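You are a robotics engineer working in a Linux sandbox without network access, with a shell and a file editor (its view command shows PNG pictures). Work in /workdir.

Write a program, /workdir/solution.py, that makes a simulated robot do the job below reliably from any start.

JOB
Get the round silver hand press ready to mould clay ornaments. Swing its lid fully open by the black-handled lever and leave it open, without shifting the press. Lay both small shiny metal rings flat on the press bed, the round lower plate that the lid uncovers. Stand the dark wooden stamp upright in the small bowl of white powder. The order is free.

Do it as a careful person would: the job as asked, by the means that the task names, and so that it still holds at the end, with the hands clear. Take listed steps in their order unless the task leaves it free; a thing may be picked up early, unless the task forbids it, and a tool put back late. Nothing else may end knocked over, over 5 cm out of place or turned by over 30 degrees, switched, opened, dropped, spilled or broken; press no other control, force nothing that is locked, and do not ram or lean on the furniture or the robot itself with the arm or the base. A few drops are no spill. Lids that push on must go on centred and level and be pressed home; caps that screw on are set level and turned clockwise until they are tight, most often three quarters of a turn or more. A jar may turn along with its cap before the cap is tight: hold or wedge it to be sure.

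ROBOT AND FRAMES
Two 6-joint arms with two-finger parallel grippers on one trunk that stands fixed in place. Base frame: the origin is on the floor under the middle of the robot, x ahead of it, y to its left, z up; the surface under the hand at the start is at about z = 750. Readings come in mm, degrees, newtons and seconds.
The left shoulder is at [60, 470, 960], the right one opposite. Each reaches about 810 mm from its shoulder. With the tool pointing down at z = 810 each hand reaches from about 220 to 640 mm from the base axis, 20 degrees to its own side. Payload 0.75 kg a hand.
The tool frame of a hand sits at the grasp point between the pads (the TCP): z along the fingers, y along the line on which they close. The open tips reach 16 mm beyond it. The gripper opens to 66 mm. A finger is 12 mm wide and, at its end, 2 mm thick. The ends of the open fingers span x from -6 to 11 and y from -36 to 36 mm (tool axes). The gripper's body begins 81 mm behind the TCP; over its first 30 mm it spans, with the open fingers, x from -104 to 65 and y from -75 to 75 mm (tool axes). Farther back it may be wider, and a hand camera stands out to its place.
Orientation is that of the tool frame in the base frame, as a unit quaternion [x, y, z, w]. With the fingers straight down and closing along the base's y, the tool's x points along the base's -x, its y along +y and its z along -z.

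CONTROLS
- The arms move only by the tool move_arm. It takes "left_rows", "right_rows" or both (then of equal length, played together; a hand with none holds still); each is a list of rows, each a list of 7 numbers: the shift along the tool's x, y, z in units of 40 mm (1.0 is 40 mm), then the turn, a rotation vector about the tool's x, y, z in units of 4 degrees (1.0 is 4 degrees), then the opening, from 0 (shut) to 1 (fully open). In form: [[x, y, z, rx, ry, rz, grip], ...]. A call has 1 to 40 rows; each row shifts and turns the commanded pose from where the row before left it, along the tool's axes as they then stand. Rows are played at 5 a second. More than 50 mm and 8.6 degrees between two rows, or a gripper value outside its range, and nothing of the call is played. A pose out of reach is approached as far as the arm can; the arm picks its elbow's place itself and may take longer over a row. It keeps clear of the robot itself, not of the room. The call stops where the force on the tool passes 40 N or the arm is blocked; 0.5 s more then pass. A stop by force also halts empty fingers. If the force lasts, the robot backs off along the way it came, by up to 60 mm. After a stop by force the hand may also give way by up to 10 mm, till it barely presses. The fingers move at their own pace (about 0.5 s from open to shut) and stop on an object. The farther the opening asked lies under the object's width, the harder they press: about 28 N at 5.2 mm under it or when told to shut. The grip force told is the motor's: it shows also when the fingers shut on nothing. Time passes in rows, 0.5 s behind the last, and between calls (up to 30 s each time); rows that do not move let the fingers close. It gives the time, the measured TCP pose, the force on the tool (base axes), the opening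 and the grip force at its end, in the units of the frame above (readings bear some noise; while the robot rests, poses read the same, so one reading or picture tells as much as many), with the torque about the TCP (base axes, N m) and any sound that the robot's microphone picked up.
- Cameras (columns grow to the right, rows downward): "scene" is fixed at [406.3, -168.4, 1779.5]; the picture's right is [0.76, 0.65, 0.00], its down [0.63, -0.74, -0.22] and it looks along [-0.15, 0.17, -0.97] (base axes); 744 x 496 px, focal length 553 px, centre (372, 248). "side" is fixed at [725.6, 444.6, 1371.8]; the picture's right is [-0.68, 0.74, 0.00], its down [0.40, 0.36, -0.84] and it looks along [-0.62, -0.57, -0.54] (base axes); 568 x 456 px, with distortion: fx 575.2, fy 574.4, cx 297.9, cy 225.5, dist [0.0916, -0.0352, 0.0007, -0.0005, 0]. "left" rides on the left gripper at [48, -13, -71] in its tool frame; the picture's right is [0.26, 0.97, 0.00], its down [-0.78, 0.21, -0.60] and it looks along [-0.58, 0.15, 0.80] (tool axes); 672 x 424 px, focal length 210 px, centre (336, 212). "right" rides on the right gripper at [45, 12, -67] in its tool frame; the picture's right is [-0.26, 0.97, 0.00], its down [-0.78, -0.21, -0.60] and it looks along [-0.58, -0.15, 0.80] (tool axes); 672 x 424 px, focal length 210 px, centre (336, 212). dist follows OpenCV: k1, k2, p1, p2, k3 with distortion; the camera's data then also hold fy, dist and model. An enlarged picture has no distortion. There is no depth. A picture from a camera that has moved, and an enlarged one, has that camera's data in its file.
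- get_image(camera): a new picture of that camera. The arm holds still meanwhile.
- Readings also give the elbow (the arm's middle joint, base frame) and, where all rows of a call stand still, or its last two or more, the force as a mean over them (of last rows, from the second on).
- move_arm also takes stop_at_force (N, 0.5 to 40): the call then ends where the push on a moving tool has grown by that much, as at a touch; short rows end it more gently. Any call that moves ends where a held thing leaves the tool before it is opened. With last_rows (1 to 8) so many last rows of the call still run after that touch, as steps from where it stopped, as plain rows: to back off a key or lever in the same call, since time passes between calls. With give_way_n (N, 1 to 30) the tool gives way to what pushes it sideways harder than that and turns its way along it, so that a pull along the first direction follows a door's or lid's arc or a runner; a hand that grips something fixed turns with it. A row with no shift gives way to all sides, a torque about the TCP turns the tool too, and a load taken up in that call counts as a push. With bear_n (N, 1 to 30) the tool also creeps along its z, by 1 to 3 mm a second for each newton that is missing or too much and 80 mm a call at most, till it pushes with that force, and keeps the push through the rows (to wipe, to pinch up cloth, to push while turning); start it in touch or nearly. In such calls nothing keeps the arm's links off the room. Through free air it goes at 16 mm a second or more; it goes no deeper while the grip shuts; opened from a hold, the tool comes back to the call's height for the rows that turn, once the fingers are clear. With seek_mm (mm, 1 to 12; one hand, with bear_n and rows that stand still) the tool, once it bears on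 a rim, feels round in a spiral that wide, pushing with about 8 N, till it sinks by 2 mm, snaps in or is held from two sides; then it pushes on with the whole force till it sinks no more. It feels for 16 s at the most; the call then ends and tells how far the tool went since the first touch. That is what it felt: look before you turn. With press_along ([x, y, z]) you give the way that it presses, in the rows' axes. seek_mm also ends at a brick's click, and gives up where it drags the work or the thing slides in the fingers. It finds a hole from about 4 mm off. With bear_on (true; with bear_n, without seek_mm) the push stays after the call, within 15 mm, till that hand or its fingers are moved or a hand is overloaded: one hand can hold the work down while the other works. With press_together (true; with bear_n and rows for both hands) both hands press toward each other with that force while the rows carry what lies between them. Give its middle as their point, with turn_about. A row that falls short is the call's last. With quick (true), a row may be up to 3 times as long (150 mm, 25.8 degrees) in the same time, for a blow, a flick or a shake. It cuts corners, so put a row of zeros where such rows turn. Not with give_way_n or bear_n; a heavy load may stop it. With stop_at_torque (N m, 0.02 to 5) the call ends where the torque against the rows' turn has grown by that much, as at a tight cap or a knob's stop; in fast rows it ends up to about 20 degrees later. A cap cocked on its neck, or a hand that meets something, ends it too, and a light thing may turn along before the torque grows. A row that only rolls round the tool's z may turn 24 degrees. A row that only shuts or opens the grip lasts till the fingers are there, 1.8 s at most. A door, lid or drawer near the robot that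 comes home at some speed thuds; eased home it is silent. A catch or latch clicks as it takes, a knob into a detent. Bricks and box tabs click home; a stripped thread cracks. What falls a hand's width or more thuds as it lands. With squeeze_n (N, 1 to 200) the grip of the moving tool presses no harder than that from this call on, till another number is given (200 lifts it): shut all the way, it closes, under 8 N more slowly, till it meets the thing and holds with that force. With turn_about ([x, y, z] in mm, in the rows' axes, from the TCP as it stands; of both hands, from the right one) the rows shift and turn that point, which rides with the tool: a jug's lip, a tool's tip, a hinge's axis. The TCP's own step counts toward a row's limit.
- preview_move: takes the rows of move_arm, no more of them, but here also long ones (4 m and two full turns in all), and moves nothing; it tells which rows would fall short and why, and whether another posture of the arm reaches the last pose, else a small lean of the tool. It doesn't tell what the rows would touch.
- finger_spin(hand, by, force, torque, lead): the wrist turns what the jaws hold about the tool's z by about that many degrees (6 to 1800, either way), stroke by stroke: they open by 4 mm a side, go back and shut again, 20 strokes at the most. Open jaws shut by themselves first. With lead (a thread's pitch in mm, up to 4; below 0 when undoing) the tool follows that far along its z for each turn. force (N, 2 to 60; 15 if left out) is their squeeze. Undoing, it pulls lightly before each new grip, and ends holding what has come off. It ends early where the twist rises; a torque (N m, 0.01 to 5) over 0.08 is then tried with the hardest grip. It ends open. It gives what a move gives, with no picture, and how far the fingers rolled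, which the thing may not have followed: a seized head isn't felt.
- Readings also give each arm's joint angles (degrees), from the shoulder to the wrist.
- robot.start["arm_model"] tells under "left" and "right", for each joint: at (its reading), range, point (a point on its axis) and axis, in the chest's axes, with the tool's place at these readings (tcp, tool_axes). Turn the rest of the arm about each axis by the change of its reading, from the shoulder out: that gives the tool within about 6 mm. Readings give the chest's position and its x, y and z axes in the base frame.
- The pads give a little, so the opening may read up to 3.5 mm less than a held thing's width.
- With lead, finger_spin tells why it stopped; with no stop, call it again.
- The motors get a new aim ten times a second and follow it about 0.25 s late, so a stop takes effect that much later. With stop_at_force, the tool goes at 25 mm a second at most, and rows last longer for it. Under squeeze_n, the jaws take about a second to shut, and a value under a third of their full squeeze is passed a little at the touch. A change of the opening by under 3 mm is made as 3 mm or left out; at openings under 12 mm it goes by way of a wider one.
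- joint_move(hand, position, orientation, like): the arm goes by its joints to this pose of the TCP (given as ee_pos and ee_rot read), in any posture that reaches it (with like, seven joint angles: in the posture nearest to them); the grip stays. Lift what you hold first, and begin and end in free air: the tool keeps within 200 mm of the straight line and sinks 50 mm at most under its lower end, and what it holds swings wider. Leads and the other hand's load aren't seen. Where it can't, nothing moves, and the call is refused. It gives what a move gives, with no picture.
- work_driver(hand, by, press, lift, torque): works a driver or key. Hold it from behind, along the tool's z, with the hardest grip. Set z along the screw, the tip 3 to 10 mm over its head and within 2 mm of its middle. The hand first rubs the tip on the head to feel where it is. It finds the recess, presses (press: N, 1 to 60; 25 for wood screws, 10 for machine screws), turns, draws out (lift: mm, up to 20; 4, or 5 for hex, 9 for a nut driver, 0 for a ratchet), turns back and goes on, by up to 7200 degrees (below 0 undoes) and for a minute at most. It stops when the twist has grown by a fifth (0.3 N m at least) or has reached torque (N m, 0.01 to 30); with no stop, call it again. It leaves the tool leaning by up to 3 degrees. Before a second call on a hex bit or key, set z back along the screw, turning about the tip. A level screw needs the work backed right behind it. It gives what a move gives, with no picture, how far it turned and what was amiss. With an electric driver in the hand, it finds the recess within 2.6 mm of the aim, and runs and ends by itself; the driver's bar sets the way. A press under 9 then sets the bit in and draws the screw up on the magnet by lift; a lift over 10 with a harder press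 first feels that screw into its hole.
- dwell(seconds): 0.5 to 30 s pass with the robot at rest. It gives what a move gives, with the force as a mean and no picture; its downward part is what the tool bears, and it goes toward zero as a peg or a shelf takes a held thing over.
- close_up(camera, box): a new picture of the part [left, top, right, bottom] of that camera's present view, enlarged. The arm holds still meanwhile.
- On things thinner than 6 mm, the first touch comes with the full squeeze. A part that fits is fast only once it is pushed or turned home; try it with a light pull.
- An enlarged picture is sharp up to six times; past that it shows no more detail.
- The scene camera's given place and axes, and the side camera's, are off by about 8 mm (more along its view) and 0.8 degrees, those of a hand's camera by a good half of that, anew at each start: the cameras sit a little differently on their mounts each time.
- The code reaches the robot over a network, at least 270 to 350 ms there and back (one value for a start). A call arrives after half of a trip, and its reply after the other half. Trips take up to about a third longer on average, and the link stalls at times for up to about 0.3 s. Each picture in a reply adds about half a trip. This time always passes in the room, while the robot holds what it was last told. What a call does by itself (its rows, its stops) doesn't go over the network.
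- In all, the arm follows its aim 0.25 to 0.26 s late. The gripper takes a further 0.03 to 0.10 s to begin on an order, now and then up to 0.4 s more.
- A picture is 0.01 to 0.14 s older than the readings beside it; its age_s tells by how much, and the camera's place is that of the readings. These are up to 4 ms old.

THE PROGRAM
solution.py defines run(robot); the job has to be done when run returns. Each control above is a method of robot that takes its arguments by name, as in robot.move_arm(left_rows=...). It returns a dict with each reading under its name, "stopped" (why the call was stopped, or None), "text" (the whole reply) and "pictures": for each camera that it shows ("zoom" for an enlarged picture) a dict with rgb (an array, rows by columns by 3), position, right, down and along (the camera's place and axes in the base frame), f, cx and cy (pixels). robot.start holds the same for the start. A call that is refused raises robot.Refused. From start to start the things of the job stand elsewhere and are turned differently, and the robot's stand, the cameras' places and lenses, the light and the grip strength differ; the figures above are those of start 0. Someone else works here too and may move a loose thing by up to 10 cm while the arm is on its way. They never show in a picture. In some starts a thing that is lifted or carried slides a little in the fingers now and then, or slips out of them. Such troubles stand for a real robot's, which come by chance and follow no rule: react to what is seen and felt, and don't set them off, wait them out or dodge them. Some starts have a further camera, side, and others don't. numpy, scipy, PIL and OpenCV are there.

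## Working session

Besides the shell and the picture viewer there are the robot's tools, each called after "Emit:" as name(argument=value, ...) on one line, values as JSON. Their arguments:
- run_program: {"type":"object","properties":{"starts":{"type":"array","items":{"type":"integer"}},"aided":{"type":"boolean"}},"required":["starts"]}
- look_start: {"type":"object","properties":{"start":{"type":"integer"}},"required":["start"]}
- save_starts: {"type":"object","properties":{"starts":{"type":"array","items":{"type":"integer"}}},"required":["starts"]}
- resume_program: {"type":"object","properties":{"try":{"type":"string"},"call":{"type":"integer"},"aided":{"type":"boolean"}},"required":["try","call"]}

Start 0 reads:
time: 0.0
left_ee_pos: [283.6, 64.1, 1126.6]
left_ee_rot: [0.001, 1.0, 0.006, -0.003]
left_ft_force: [-1.1, 3.3, -2.2]
left_ft_torque: [-0.05, 0.0, 0.03]
left_opening: 66.0
left_gripper_force: 0.0
left_joint angles: [61.2, 28.8, 0.0, 35.0, 0.0, 116.9, 61.0]
left_elbow: [155.0, 298.1, 1194.0]
right_ee_pos: [264.1, -120.6, 1127.7]
right_ee_rot: [0.001, 1.0, -0.004, -0.002]
right_ft_force: [0.0, -0.6, -0.7]
right_ft_torque: [0.01, 0.01, -0.03]
right_opening: 66.0
right_gripper_force: 0.2
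right_joint angles: [59.8, 11.6, 0.0, 61.8, 0.0, 107.1, 59.8]
right_elbow: [120.0, -367.0, 1242.0]
chest position: [-0.1, -0.0, 959.9]
chest axes: [[1.0, 0.0, 0.0], [0.0, 1.0, 0.0], [0.0, 0.0, 1.0]]
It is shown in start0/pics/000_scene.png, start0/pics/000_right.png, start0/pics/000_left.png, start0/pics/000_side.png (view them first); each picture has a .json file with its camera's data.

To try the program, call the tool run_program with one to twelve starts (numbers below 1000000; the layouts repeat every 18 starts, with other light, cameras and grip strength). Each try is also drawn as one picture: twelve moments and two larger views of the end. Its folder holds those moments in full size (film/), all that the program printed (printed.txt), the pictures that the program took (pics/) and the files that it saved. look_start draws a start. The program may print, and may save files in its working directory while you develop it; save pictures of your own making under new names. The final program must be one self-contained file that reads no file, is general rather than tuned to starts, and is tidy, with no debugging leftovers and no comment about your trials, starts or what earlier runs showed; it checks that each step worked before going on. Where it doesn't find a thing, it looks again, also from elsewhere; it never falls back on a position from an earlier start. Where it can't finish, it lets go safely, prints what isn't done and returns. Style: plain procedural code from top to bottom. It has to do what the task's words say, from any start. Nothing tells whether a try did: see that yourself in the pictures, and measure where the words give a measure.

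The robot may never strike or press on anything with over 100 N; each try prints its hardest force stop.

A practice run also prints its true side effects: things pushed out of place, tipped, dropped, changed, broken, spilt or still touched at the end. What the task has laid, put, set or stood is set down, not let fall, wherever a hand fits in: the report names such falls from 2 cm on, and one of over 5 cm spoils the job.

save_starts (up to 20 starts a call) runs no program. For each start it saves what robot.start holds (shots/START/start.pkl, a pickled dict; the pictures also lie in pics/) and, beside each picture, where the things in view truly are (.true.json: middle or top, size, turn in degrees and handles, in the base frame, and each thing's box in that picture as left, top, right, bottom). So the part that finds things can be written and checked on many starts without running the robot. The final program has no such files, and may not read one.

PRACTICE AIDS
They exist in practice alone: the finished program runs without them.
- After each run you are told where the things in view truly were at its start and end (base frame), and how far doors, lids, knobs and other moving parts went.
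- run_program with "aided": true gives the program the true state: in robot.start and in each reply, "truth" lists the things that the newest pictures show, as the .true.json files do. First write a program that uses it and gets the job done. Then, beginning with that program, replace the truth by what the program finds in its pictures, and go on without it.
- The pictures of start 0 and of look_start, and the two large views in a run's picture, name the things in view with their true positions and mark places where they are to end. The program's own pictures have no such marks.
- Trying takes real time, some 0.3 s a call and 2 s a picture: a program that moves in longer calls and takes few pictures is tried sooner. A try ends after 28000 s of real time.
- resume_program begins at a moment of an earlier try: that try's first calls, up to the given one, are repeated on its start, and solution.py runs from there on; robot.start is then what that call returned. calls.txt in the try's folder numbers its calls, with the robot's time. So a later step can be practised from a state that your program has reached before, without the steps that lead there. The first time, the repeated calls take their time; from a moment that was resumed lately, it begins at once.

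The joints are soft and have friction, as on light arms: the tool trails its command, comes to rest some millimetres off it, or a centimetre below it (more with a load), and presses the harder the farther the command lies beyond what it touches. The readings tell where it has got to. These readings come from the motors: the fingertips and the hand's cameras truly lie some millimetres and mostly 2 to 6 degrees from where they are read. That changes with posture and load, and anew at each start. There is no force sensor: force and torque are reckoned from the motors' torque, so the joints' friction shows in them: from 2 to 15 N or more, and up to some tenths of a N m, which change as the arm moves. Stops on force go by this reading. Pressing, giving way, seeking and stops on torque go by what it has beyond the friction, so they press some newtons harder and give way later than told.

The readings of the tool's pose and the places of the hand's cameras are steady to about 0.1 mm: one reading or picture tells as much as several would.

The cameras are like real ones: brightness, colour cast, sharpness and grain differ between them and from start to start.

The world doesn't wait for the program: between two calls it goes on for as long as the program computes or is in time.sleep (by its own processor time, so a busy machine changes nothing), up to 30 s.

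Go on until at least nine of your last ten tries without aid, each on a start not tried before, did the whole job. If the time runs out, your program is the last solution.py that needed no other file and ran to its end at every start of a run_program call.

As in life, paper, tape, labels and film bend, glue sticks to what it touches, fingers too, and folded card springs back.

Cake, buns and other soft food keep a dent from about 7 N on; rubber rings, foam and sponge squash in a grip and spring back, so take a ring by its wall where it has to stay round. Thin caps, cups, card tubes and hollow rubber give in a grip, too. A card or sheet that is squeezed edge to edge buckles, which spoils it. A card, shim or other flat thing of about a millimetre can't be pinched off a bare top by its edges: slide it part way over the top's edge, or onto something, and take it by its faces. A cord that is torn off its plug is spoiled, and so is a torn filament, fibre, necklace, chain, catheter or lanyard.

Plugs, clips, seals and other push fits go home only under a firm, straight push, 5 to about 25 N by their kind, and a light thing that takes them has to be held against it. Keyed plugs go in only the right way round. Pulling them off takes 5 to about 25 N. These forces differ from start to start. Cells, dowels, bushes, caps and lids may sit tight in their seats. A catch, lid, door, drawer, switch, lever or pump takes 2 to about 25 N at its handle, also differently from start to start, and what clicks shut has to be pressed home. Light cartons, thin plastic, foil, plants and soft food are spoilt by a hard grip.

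```bash
cd /workdir; ls -laR . | head -50; cat start0/pics/*.json; nproc; free -g; python3 -c "import cv2, scipy, numpy; print(cv2.__version__, scipy.__version__, numpy.__version__)"; pip list 2>/dev/null
```

```text
.:
total 16
drwxr-xr-x  4 agent agent 4096 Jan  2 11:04 .
drwxr-xr-x 22 root  root  4096 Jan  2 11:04 ..
drwxr-xr-x  2 agent agent 4096 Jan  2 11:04 pics
drwxr-xr-x  3 agent agent 4096 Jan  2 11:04 start0

./pics:
total 8
drwxr-xr-x 2 agent agent 4096 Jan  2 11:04 .
drwxr-xr-x 4 agent agent 4096 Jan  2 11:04 ..

./start0:
total 12
drwxr-xr-x 3 agent agent 4096 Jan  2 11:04 .
drwxr-xr-x 4 agent agent 4096 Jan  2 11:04 ..
drwxr-xr-x 2 agent agent 4096 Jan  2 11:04 pics

./start0/pics:
total 1740
drwxr-xr-x 2 agent agent   4096 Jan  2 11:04 .
drwxr-xr-x 3 agent agent   4096 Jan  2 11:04 ..
-rw-r--r-- 1 agent agent    194 Jan  1  1970 000_left.json
-rw-r--r-- 1 agent agent 424004 Jan  1  1970 000_left.png
-rw-r--r-- 1 agent agent    199 Jan  1  1970 000_right.json
-rw-r--r-- 1 agent agent 388899 Jan  1  1970 000_right.png
-rw-r--r-- 1 agent agent    195 Jan  1  1970 000_scene.json
-rw-r--r-- 1 agent agent 577931 Jan  1  1970 000_scene.png
-rw-r--r-- 1 agent agent    274 Jan  1  1970 000_side.json
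-rw-r--r-- 1 agent agent 357503 Jan  1  1970 000_side.png
{"position": [236.1, 50.9, 1198.3], "right": [-0.2552, 0.9668, 0.0131], "down": [0.7795, 0.1977, 0.5944], "along": [0.5721, 0.1619, -0.804], "f": 210.3, "cx": 336.0, "cy": 212.0, "age_s": 0.031}{"position": [219.0, -107.8, 1194.5], "right": [0.2557, 0.9667, -0.0088], "down": [0.7785, -0.2005, 0.5948], "along": [0.5732, -0.1589, -0.8039], "f": 210.3, "cx": 336.0, "cy": 212.0, "age_s": 0.028}{"position": [406.3, -168.4, 1779.5], "right": [0.763, 0.6464, 0.0], "down": [0.6298, -0.7435, -0.2248], "along": [-0.1453, 0.1715, -0.9744], "f": 552.6, "cx": 372.0, "cy": 248.0, "age_s": 0.026}{"position": [725.6, 444.6, 1371.8], "right": [-0.6776, 0.7355, 0.0], "down": [0.3951, 0.364, -0.8435], "along": [-0.6203, -0.5715, -0.5372], "f": 575.2, "cx": 297.9, "cy": 225.5, "fy": 574.4, "dist": [0.0916, -0.0352, 0.0007, -0.0005, 0], "model": "radial", "age_s": 0.016}2
               total        used        free      shared  buff/cache   available
Mem:               3           0           3           0           0           3
Swap:              0           0           0
4.12.0 1.16.1 2.3.5
```

View /workdir/start0/pics/000_scene.png

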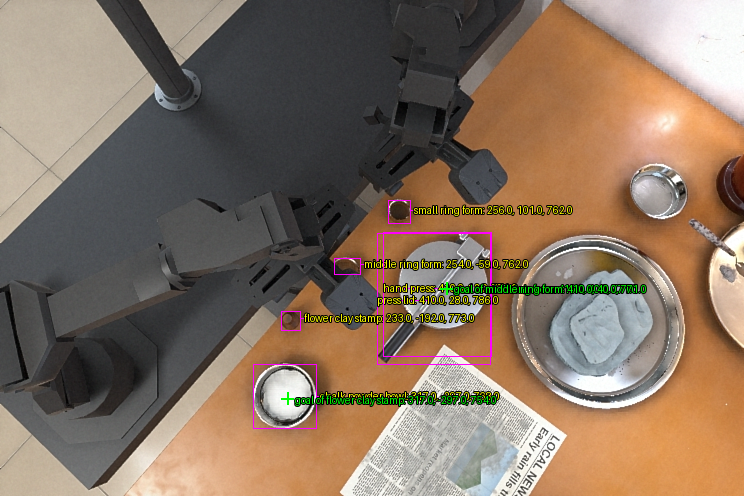

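View /workdir/start0/pics/000_right.png

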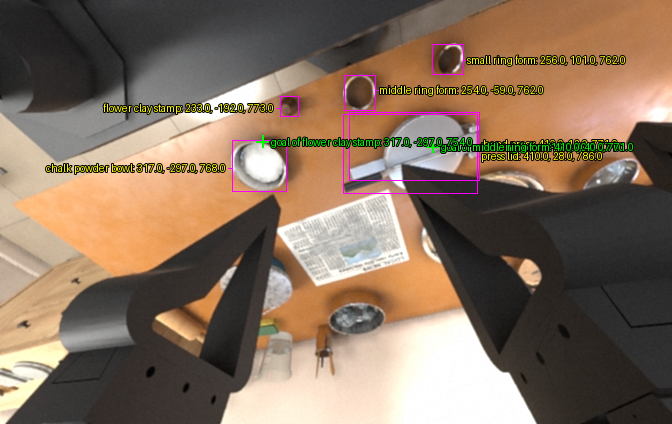

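View /workdir/start0/pics/000_left.png

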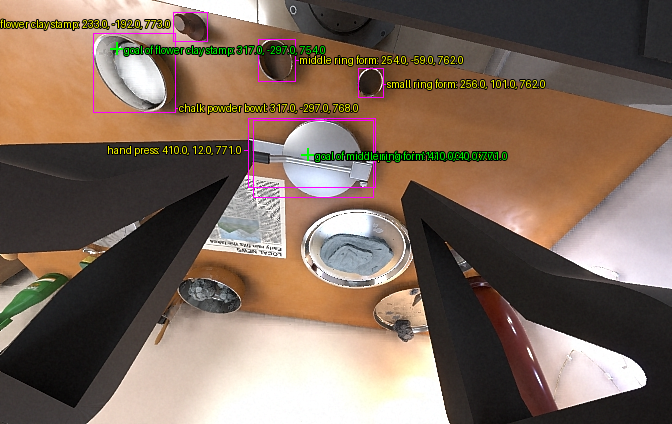

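View /workdir/start0/pics/000_side.png

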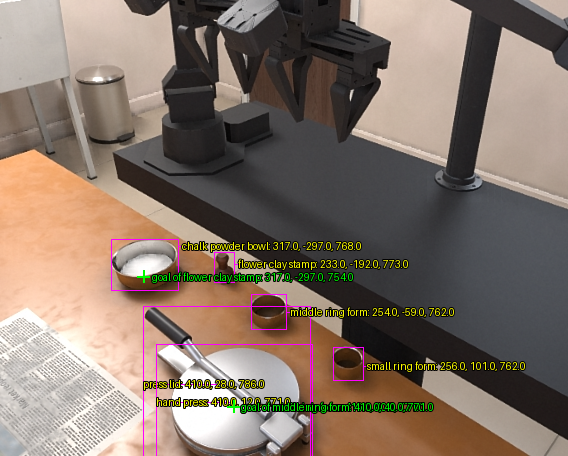

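Emit:
save_starts(starts=[0,1,2,3,4,5,6,7,8,9,10,11,12,13,14,15,16,17])

```text
shots/0: start.pkl, pics/000_scene.true.json, pics/000_right.true.json, pics/000_left.true.json, pics/000_side.true.json
shots/1: start.pkl, pics/000_scene.true.json, pics/000_right.true.json, pics/000_left.true.json, pics/000_side.true.json
shots/2: start.pkl, pics/000_scene.true.json, pics/000_right.true.json, pics/000_left.true.json, pics/000_side.true.json
shots/3: start.pkl, pics/000_scene.true.json, pics/000_right.true.json, pics/000_left.true.json, pics/000_side.true.json
shots/4: start.pkl, pics/000_scene.true.json, pics/000_right.true.json, pics/000_left.true.json, pics/000_side.true.json
shots/5: start.pkl, pics/000_scene.true.json, pics/000_right.true.json, pics/000_left.true.json, pics/000_side.true.json
shots/6: start.pkl, pics/000_scene.true.json, pics/000_right.true.json, pics/000_left.true.json, pics/000_side.true.json
shots/7: start.pkl, pics/000_scene.true.json, pics/000_right.true.json, pics/000_left.true.json, pics/000_side.true.json
shots/8: start.pkl, pics/000_scene.true.json, pics/000_right.true.json, pics/000_left.true.json, pics/000_side.true.json
shots/9: start.pkl, pics/000_scene.true.json, pics/000_right.true.json, pics/000_left.true.json, pics/000_side.true.json
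shots/10: start.pkl, pics/000_scene.true.json, pics/000_right.true.json, pics/000_left.true.json, pics/000_side.true.json
shots/11: start.pkl, pics/000_scene.true.json, pics/000_right.true.json, pics/000_left.true.json, pics/000_side.true.json
shots/12: start.pkl, pics/000_scene.true.json, pics/000_right.true.json, pics/000_left.true.json, pics/000_side.true.json
shots/13: start.pkl, pics/000_scene.true.json, pics/000_right.true.json, pics/000_left.true.json, pics/000_side.true.json
shots/14: start.pkl, pics/000_scene.true.json, pics/000_right.true.json, pics/000_left.true.json, pics/000_side.true.json
shots/15: start.pkl, pics/000_scene.true.json, pics/000_right.true.json, pics/000_left.true.json, pics/000_side.true.json
shots/16: start.pkl, pics/000_scene.true.json, pics/000_right.true.json, pics/000_left.true.json, pics/000_side.true.json
shots/17: start.pkl, pics/000_scene.true.json, pics/000_right.true.json, pics/000_left.true.json, pics/000_side.true.json
```

```bash
cd /workdir; ls -R shots | head -40
```

```text
shots:
0
1
10
11
12
13
14
15
16
17
2
3
4
5
6
7
8
9

shots/0:
pics
start.pkl

shots/0/pics:
000_left.json
000_left.png
000_left.true.json
000_right.json
000_right.png
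000_right.true.json
000_scene.json
000_scene.png
000_scene.true.json
000_side.json
000_side.png
000_side.true.json

shots/1:
pics
```

```bash
cd /workdir; cat shots/0/pics/000_scene.true.json; echo; cat shots/0/pics/000_left.true.json; echo; python3 -c "
import pickle
s=pickle.load(open('shots/0/start.pkl','rb'))
for k,v in s.items():
    if k=='pictures':
        for c,p in v.items(): print(c,{a:(b if a!='rgb' else b.shape) for a,b in p.items()})
    else: print(k,repr(v))
"
```

```text
{"time_s": 0.0, "things": [{"name": "press lid", "centre": [410.0, 28.0, 786.0], "handles": [[410.0, -105.0, 810.0]], "moves": "turns", "axis": [-1.0, 0.0, 0.0], "pivot": [410.0, 135.0, 784.0], "now": -0.0, "shut_open": [0.0, 105.0], "box": [377, 233, 490, 364]}, {"name": "small ring form", "centre": [256.0, 101.0, 762.0], "size": [42.0, 42.0, 25.0], "yaw": -167.0, "tilt": 0, "foot_top_z": [750.0, 775.0], "box": [388, 200, 410, 223]}, {"name": "press bed", "top": [410.0, 40.0, 771.0], "size": [110.0, 110.0], "yaw": 0.0}, {"name": "middle ring form", "centre": [254.0, -59.0, 762.0], "size": [56.0, 56.0, 25.0], "yaw": -120.0, "tilt": 0, "foot_top_z": [750.0, 775.0], "box": [334, 258, 360, 274]}, {"name": "flower clay stamp", "centre": [233.0, -192.0, 773.0], "size": [34.0, 34.0, 47.0], "yaw": 11.0, "tilt": 0, "foot_top_z": [750.0, 797.0], "box": [281, 311, 300, 330]}, {"name": "chalk bowl", "top": [317.0, -297.0, 754.0], "size": [65.0, 65.0], "yaw": 106.0}, {"name": "hand press", "centre": [410.0, 12.0, 771.0], "size": [164.0, 264.0, 42.0], "yaw": 0.0, "tilt": 0, "foot_top_z": [750.0, 792.0], "box": [383, 232, 491, 356]}, {"name": "chalk powder bowl", "centre": [317.0, -297.0, 768.0], "size": [108.0, 105.0, 37.0], "yaw": 106.0, "tilt": 0, "foot_top_z": [750.0, 787.0], "box": [253, 364, 316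, 428]}]}
{"time_s": 0.0, "things": [{"name": "press lid", "centre": [410.0, 28.0, 786.0], "handles": [[410.0, -105.0, 810.0]], "moves": "turns", "axis": [-1.0, 0.0, 0.0], "pivot": [410.0, 135.0, 784.0], "now": -0.0, "shut_open": [0.0, 105.0], "box": [253, 120, 373, 197]}, {"name": "small ring form", "centre": [256.0, 101.0, 762.0], "size": [42.0, 42.0, 25.0], "yaw": -167.0, "tilt": 0, "foot_top_z": [750.0, 775.0], "box": [358, 68, 383, 97]}, {"name": "press bed", "top": [410.0, 40.0, 771.0], "size": [110.0, 110.0], "yaw": 0.0}, {"name": "middle ring form", "centre": [254.0, -59.0, 762.0], "size": [56.0, 56.0, 25.0], "yaw": -120.0, "tilt": 0, "foot_top_z": [750.0, 775.0], "box": [258, 39, 295, 81]}, {"name": "flower clay stamp", "centre": [233.0, -192.0, 773.0], "size": [34.0, 34.0, 47.0], "yaw": 11.0, "tilt": 0, "foot_top_z": [750.0, 797.0], "box": [173, 12, 207, 41]}, {"name": "chalk bowl", "top": [317.0, -297.0, 754.0], "size": [65.0, 65.0], "yaw": 106.0}, {"name": "hand press", "centre": [410.0, 12.0, 771.0], "size": [164.0, 264.0, 42.0], "yaw": 0.0, "tilt": 0, "foot_top_z": [750.0, 792.0], "box": [248, 118, 375, 187]}, {"name": "chalk powder bowl", "centre": [317.0, -297.0, 768.0], "size": [108.0, 105.0, 37.0], "yaw": 106.0, "tilt": 0, "foot_top_z": [750.0, 787.0], "box": [93, 33, 175, 112]}]}
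stopped None
text 'time: 0.0\nleft_ee_pos: [283.6, 64.1, 1126.6]\nleft_ee_rot: [0.001, 1.0, 0.006, -0.003]\nleft_ft_force: [-1.1, 3.3, -2.2]\nleft_ft_torque: [-0.05, 0.0, 0.03]\nleft_opening: 66.0\nleft_gripper_force: 0.0\nleft_joint angles: [61.2, 28.8, 0.0, 35.0, 0.0, 116.9, 61.0]\nleft_elbow: [155.0, 298.1, 1194.0]\nright_ee_pos: [264.1, -120.6, 1127.7]\nright_ee_rot: [0.001, 1.0, -0.004, -0.002]\nright_ft_force: [0.0, -0.6, -0.7]\nright_ft_torque: [0.01, 0.01, -0.03]\nright_opening: 66.0\nright_gripper_force: 0.2\nright_joint angles: [59.8, 11.6, 0.0, 61.8, 0.0, 107.1, 59.8]\nright_elbow: [120.0, -367.0, 1242.0]\nchest position: [-0.1, -0.0, 959.9]\nchest axes: [[1.0, 0.0, 0.0], [0.0, 1.0, 0.0], [0.0, 0.0, 1.0]]'
time 0.0
left_ee_pos [283.6, 64.1, 1126.6]
left_ee_rot [0.001, 1.0, 0.006, -0.003]
left_ft_force [-1.1, 3.3, -2.2]
left_ft_torque [-0.05, 0.0, 0.03]
left_opening 66.0
left_gripper_force 0.0
left_joint angles [61.2, 28.8, 0.0, 35.0, 0.0, 116.9, 61.0]
left_elbow [155.0, 298.1, 1194.0]
right_ee_pos [264.1, -120.6, 1127.7]
right_ee_rot [0.001, 1.0, -0.004, -0.002]
right_ft_force [0.0, -0.6, -0.7]
right_ft_torque [0.01, 0.01, -0.03]
right_opening 66.0
right_gripper_force 0.2
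right_joint angles [59.8, 11.6, 0.0, 61.8, 0.0, 107.1, 59.8]
right_elbow [120.0, -367.0, 1242.0]
chest position [-0.1, -0.0, 959.9]
chest axes [[1.0, 0.0, 0.0], [0.0, 1.0, 0.0], [0.0, 0.0, 1.0]]
scene {'position': array([ 406.3, -168.4, 1779.5]), 'right': array([0.763 , 0.6464, 0.    ]), 'down': array([ 0.6298, -0.7435, -0.2248]), 'along': array([-0.1453,  0.1715, -0.9744]), 'f': 552.6, 'cx': 372.0, 'cy': 248.0, 'age_s': 0.026, 'rgb': (496, 744, 3)}
right {'position': array([ 219. , -107.8, 1194.5]), 'right': array([ 0.2557,  0.9667, -0.0088]), 'down': array([ 0.7785, -0.2005,  0.5948]), 'along': array([ 0.5732, -0.1589, -0.8039]), 'f': 210.3, 'cx': 336.0, 'cy': 212.0, 'age_s': 0.028, 'rgb': (424, 672, 3)}
left {'position': array([ 236.1,   50.9, 1198.3]), 'right': array([-0.2552,  0.9668,  0.0131]), 'down': array([0.7795, 0.1977, 0.5944]), 'along': array([ 0.5721,  0.1619, -0.804 ]), 'f': 210.3, 'cx': 336.0, 'cy': 212.0, 'age_s': 0.031, 'rgb': (424, 672, 3)}
side {'position': array([ 725.6,  444.6, 1371.8]), 'right': array([-0.6776,  0.7355,  0.    ]), 'down': array([ 0.3951,  0.364 , -0.8435]), 'along': array([-0.6203, -0.5715, -0.5372]), 'f': 575.2, 'cx': 297.9, 'cy': 225.5, 'fy': 574.4, 'dist': array([ 0.0916, -0.0352,  0.0007, -0.0005,  0.    ]), 'model': 'radial', 'age_s': 0.016, 'rgb': (456, 568, 3)}
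arm_model {'left': {'at': [61.16, 28.84, 0.0, 34.98, -0.05, 116.94, 60.98], 'range': [[-175.0, 175.0], [-104.0, 70.0], [0.0, 0.0], [2.0, 178.0], [-175.0, 175.0], [-105.0, 126.0], [-175.0, 175.0]], 'point': [[60.0, 470.0, -48.0], [60.0, 470.0, 0.0], [60.0, 470.0, 0.0], [155.0, 297.6, 234.1], [241.5, 140.3, 322.3], [284.8, 61.7, 366.5], [284.2, 63.0, 261.7]], 'axis': [[0.0, 0.0, -1.0], [0.876, 0.4824, 0.0], [0.0, 0.0, 0.0], [0.876, 0.4824, 0.0], [-0.4329, 0.7861, -0.4412], [0.8758, 0.4827, 0.0008], [0.0058, -0.012, 0.9999]], 'slides': [False, False, False, False, False, False, False], 'tcp': [283.7, 64.1, 166.7], 'tool_axes': [[-1.0, 0.002, 0.005], [0.0021, 0.9999, 0.012], [-0.005, 0.012, -0.9999]]}, 'right': {'at': [59.77, 11.64, 0.0, 61.81, -0.02, 107.08, 59.77], 'range': [[-175.0, 175.0], [-104.0, 70.0], [0.0, 0.0], [2.0, 178.0], [-175.0, 175.0], [-105.0, 126.0], [-175.0, 175.0]], 'point': [[60.0, -470.0, -48.1], [60.0, -470.0, 0.0], [60.0, -470.0, 0.0], [119.8, -367.3, 281.8], [216.3, -201.7, 338.8], [264.6, -118.9, 367.3], [264.1, -119.7, 262.5]], 'axis': [[0.0, 0.0, 1.0], [-0.864, 0.5034, 0.0], [0.0, 0.0, 0.0], [-0.864, 0.5034, 0.0], [0.4826, 0.8282, 0.2849], [-0.864, 0.5035, -0.0003], [-0.0044, -0.008, -1.0]], 'slides': [False, False, False, False, False, False, False], 'tcp': [263.8, -120.5, 167.6], 'tool_axes': [[-1.0, 0.0009, 0.0036], [0.0009, 1.0, -0.0081], [-0.0036, -0.008, -1.0]]}}
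```

```bash
cd /workdir; mkdir -p dev; cat > dev/montage.py <<'E'
import cv2, numpy as np, sys
def montage(files,cols,out,scale=1.0,labels=None):
    ims=[]
    for i,f in enumerate(files):
        im=cv2.imread(f) if isinstance(f,str) else f
        if im is None: im=np.zeros((100,100,3),np.uint8)
        im=cv2.resize(im,None,fx=scale,fy=scale,interpolation=cv2.INTER_AREA if scale<1 else cv2.INTER_CUBIC)
        if labels: cv2.putText(im,str(labels[i]),(5,20),0,0.6,(0,255,0),2)
        ims.append(im)
    H=max(i.shape[0] for i in ims);W=max(i.shape[1] for i in ims)
    rows=(len(ims)+cols-1)//cols
    M=np.zeros((rows*H,cols*W,3),np.uint8)
    for k,im in enumerate(ims):
        M[k//cols*H:k//cols*H+im.shape[0],k%cols*W:k%cols*W+im.shape[1]]=im
    cv2.imwrite(out,M)
E
python3 -c "
import sys; sys.path.insert(0,'dev')
from montage import *
montage([f'shots/{i}/pics/000_scene.png' for i in range(0,9)],3,'dev/m1.png',0.85,list(range(9)))
montage([f'shots/{i}/pics/000_scene.png' for i in range(9,18)],3,'dev/m2.png',0.85,list(range(9,18)))
"
```

```text
(no output)
```

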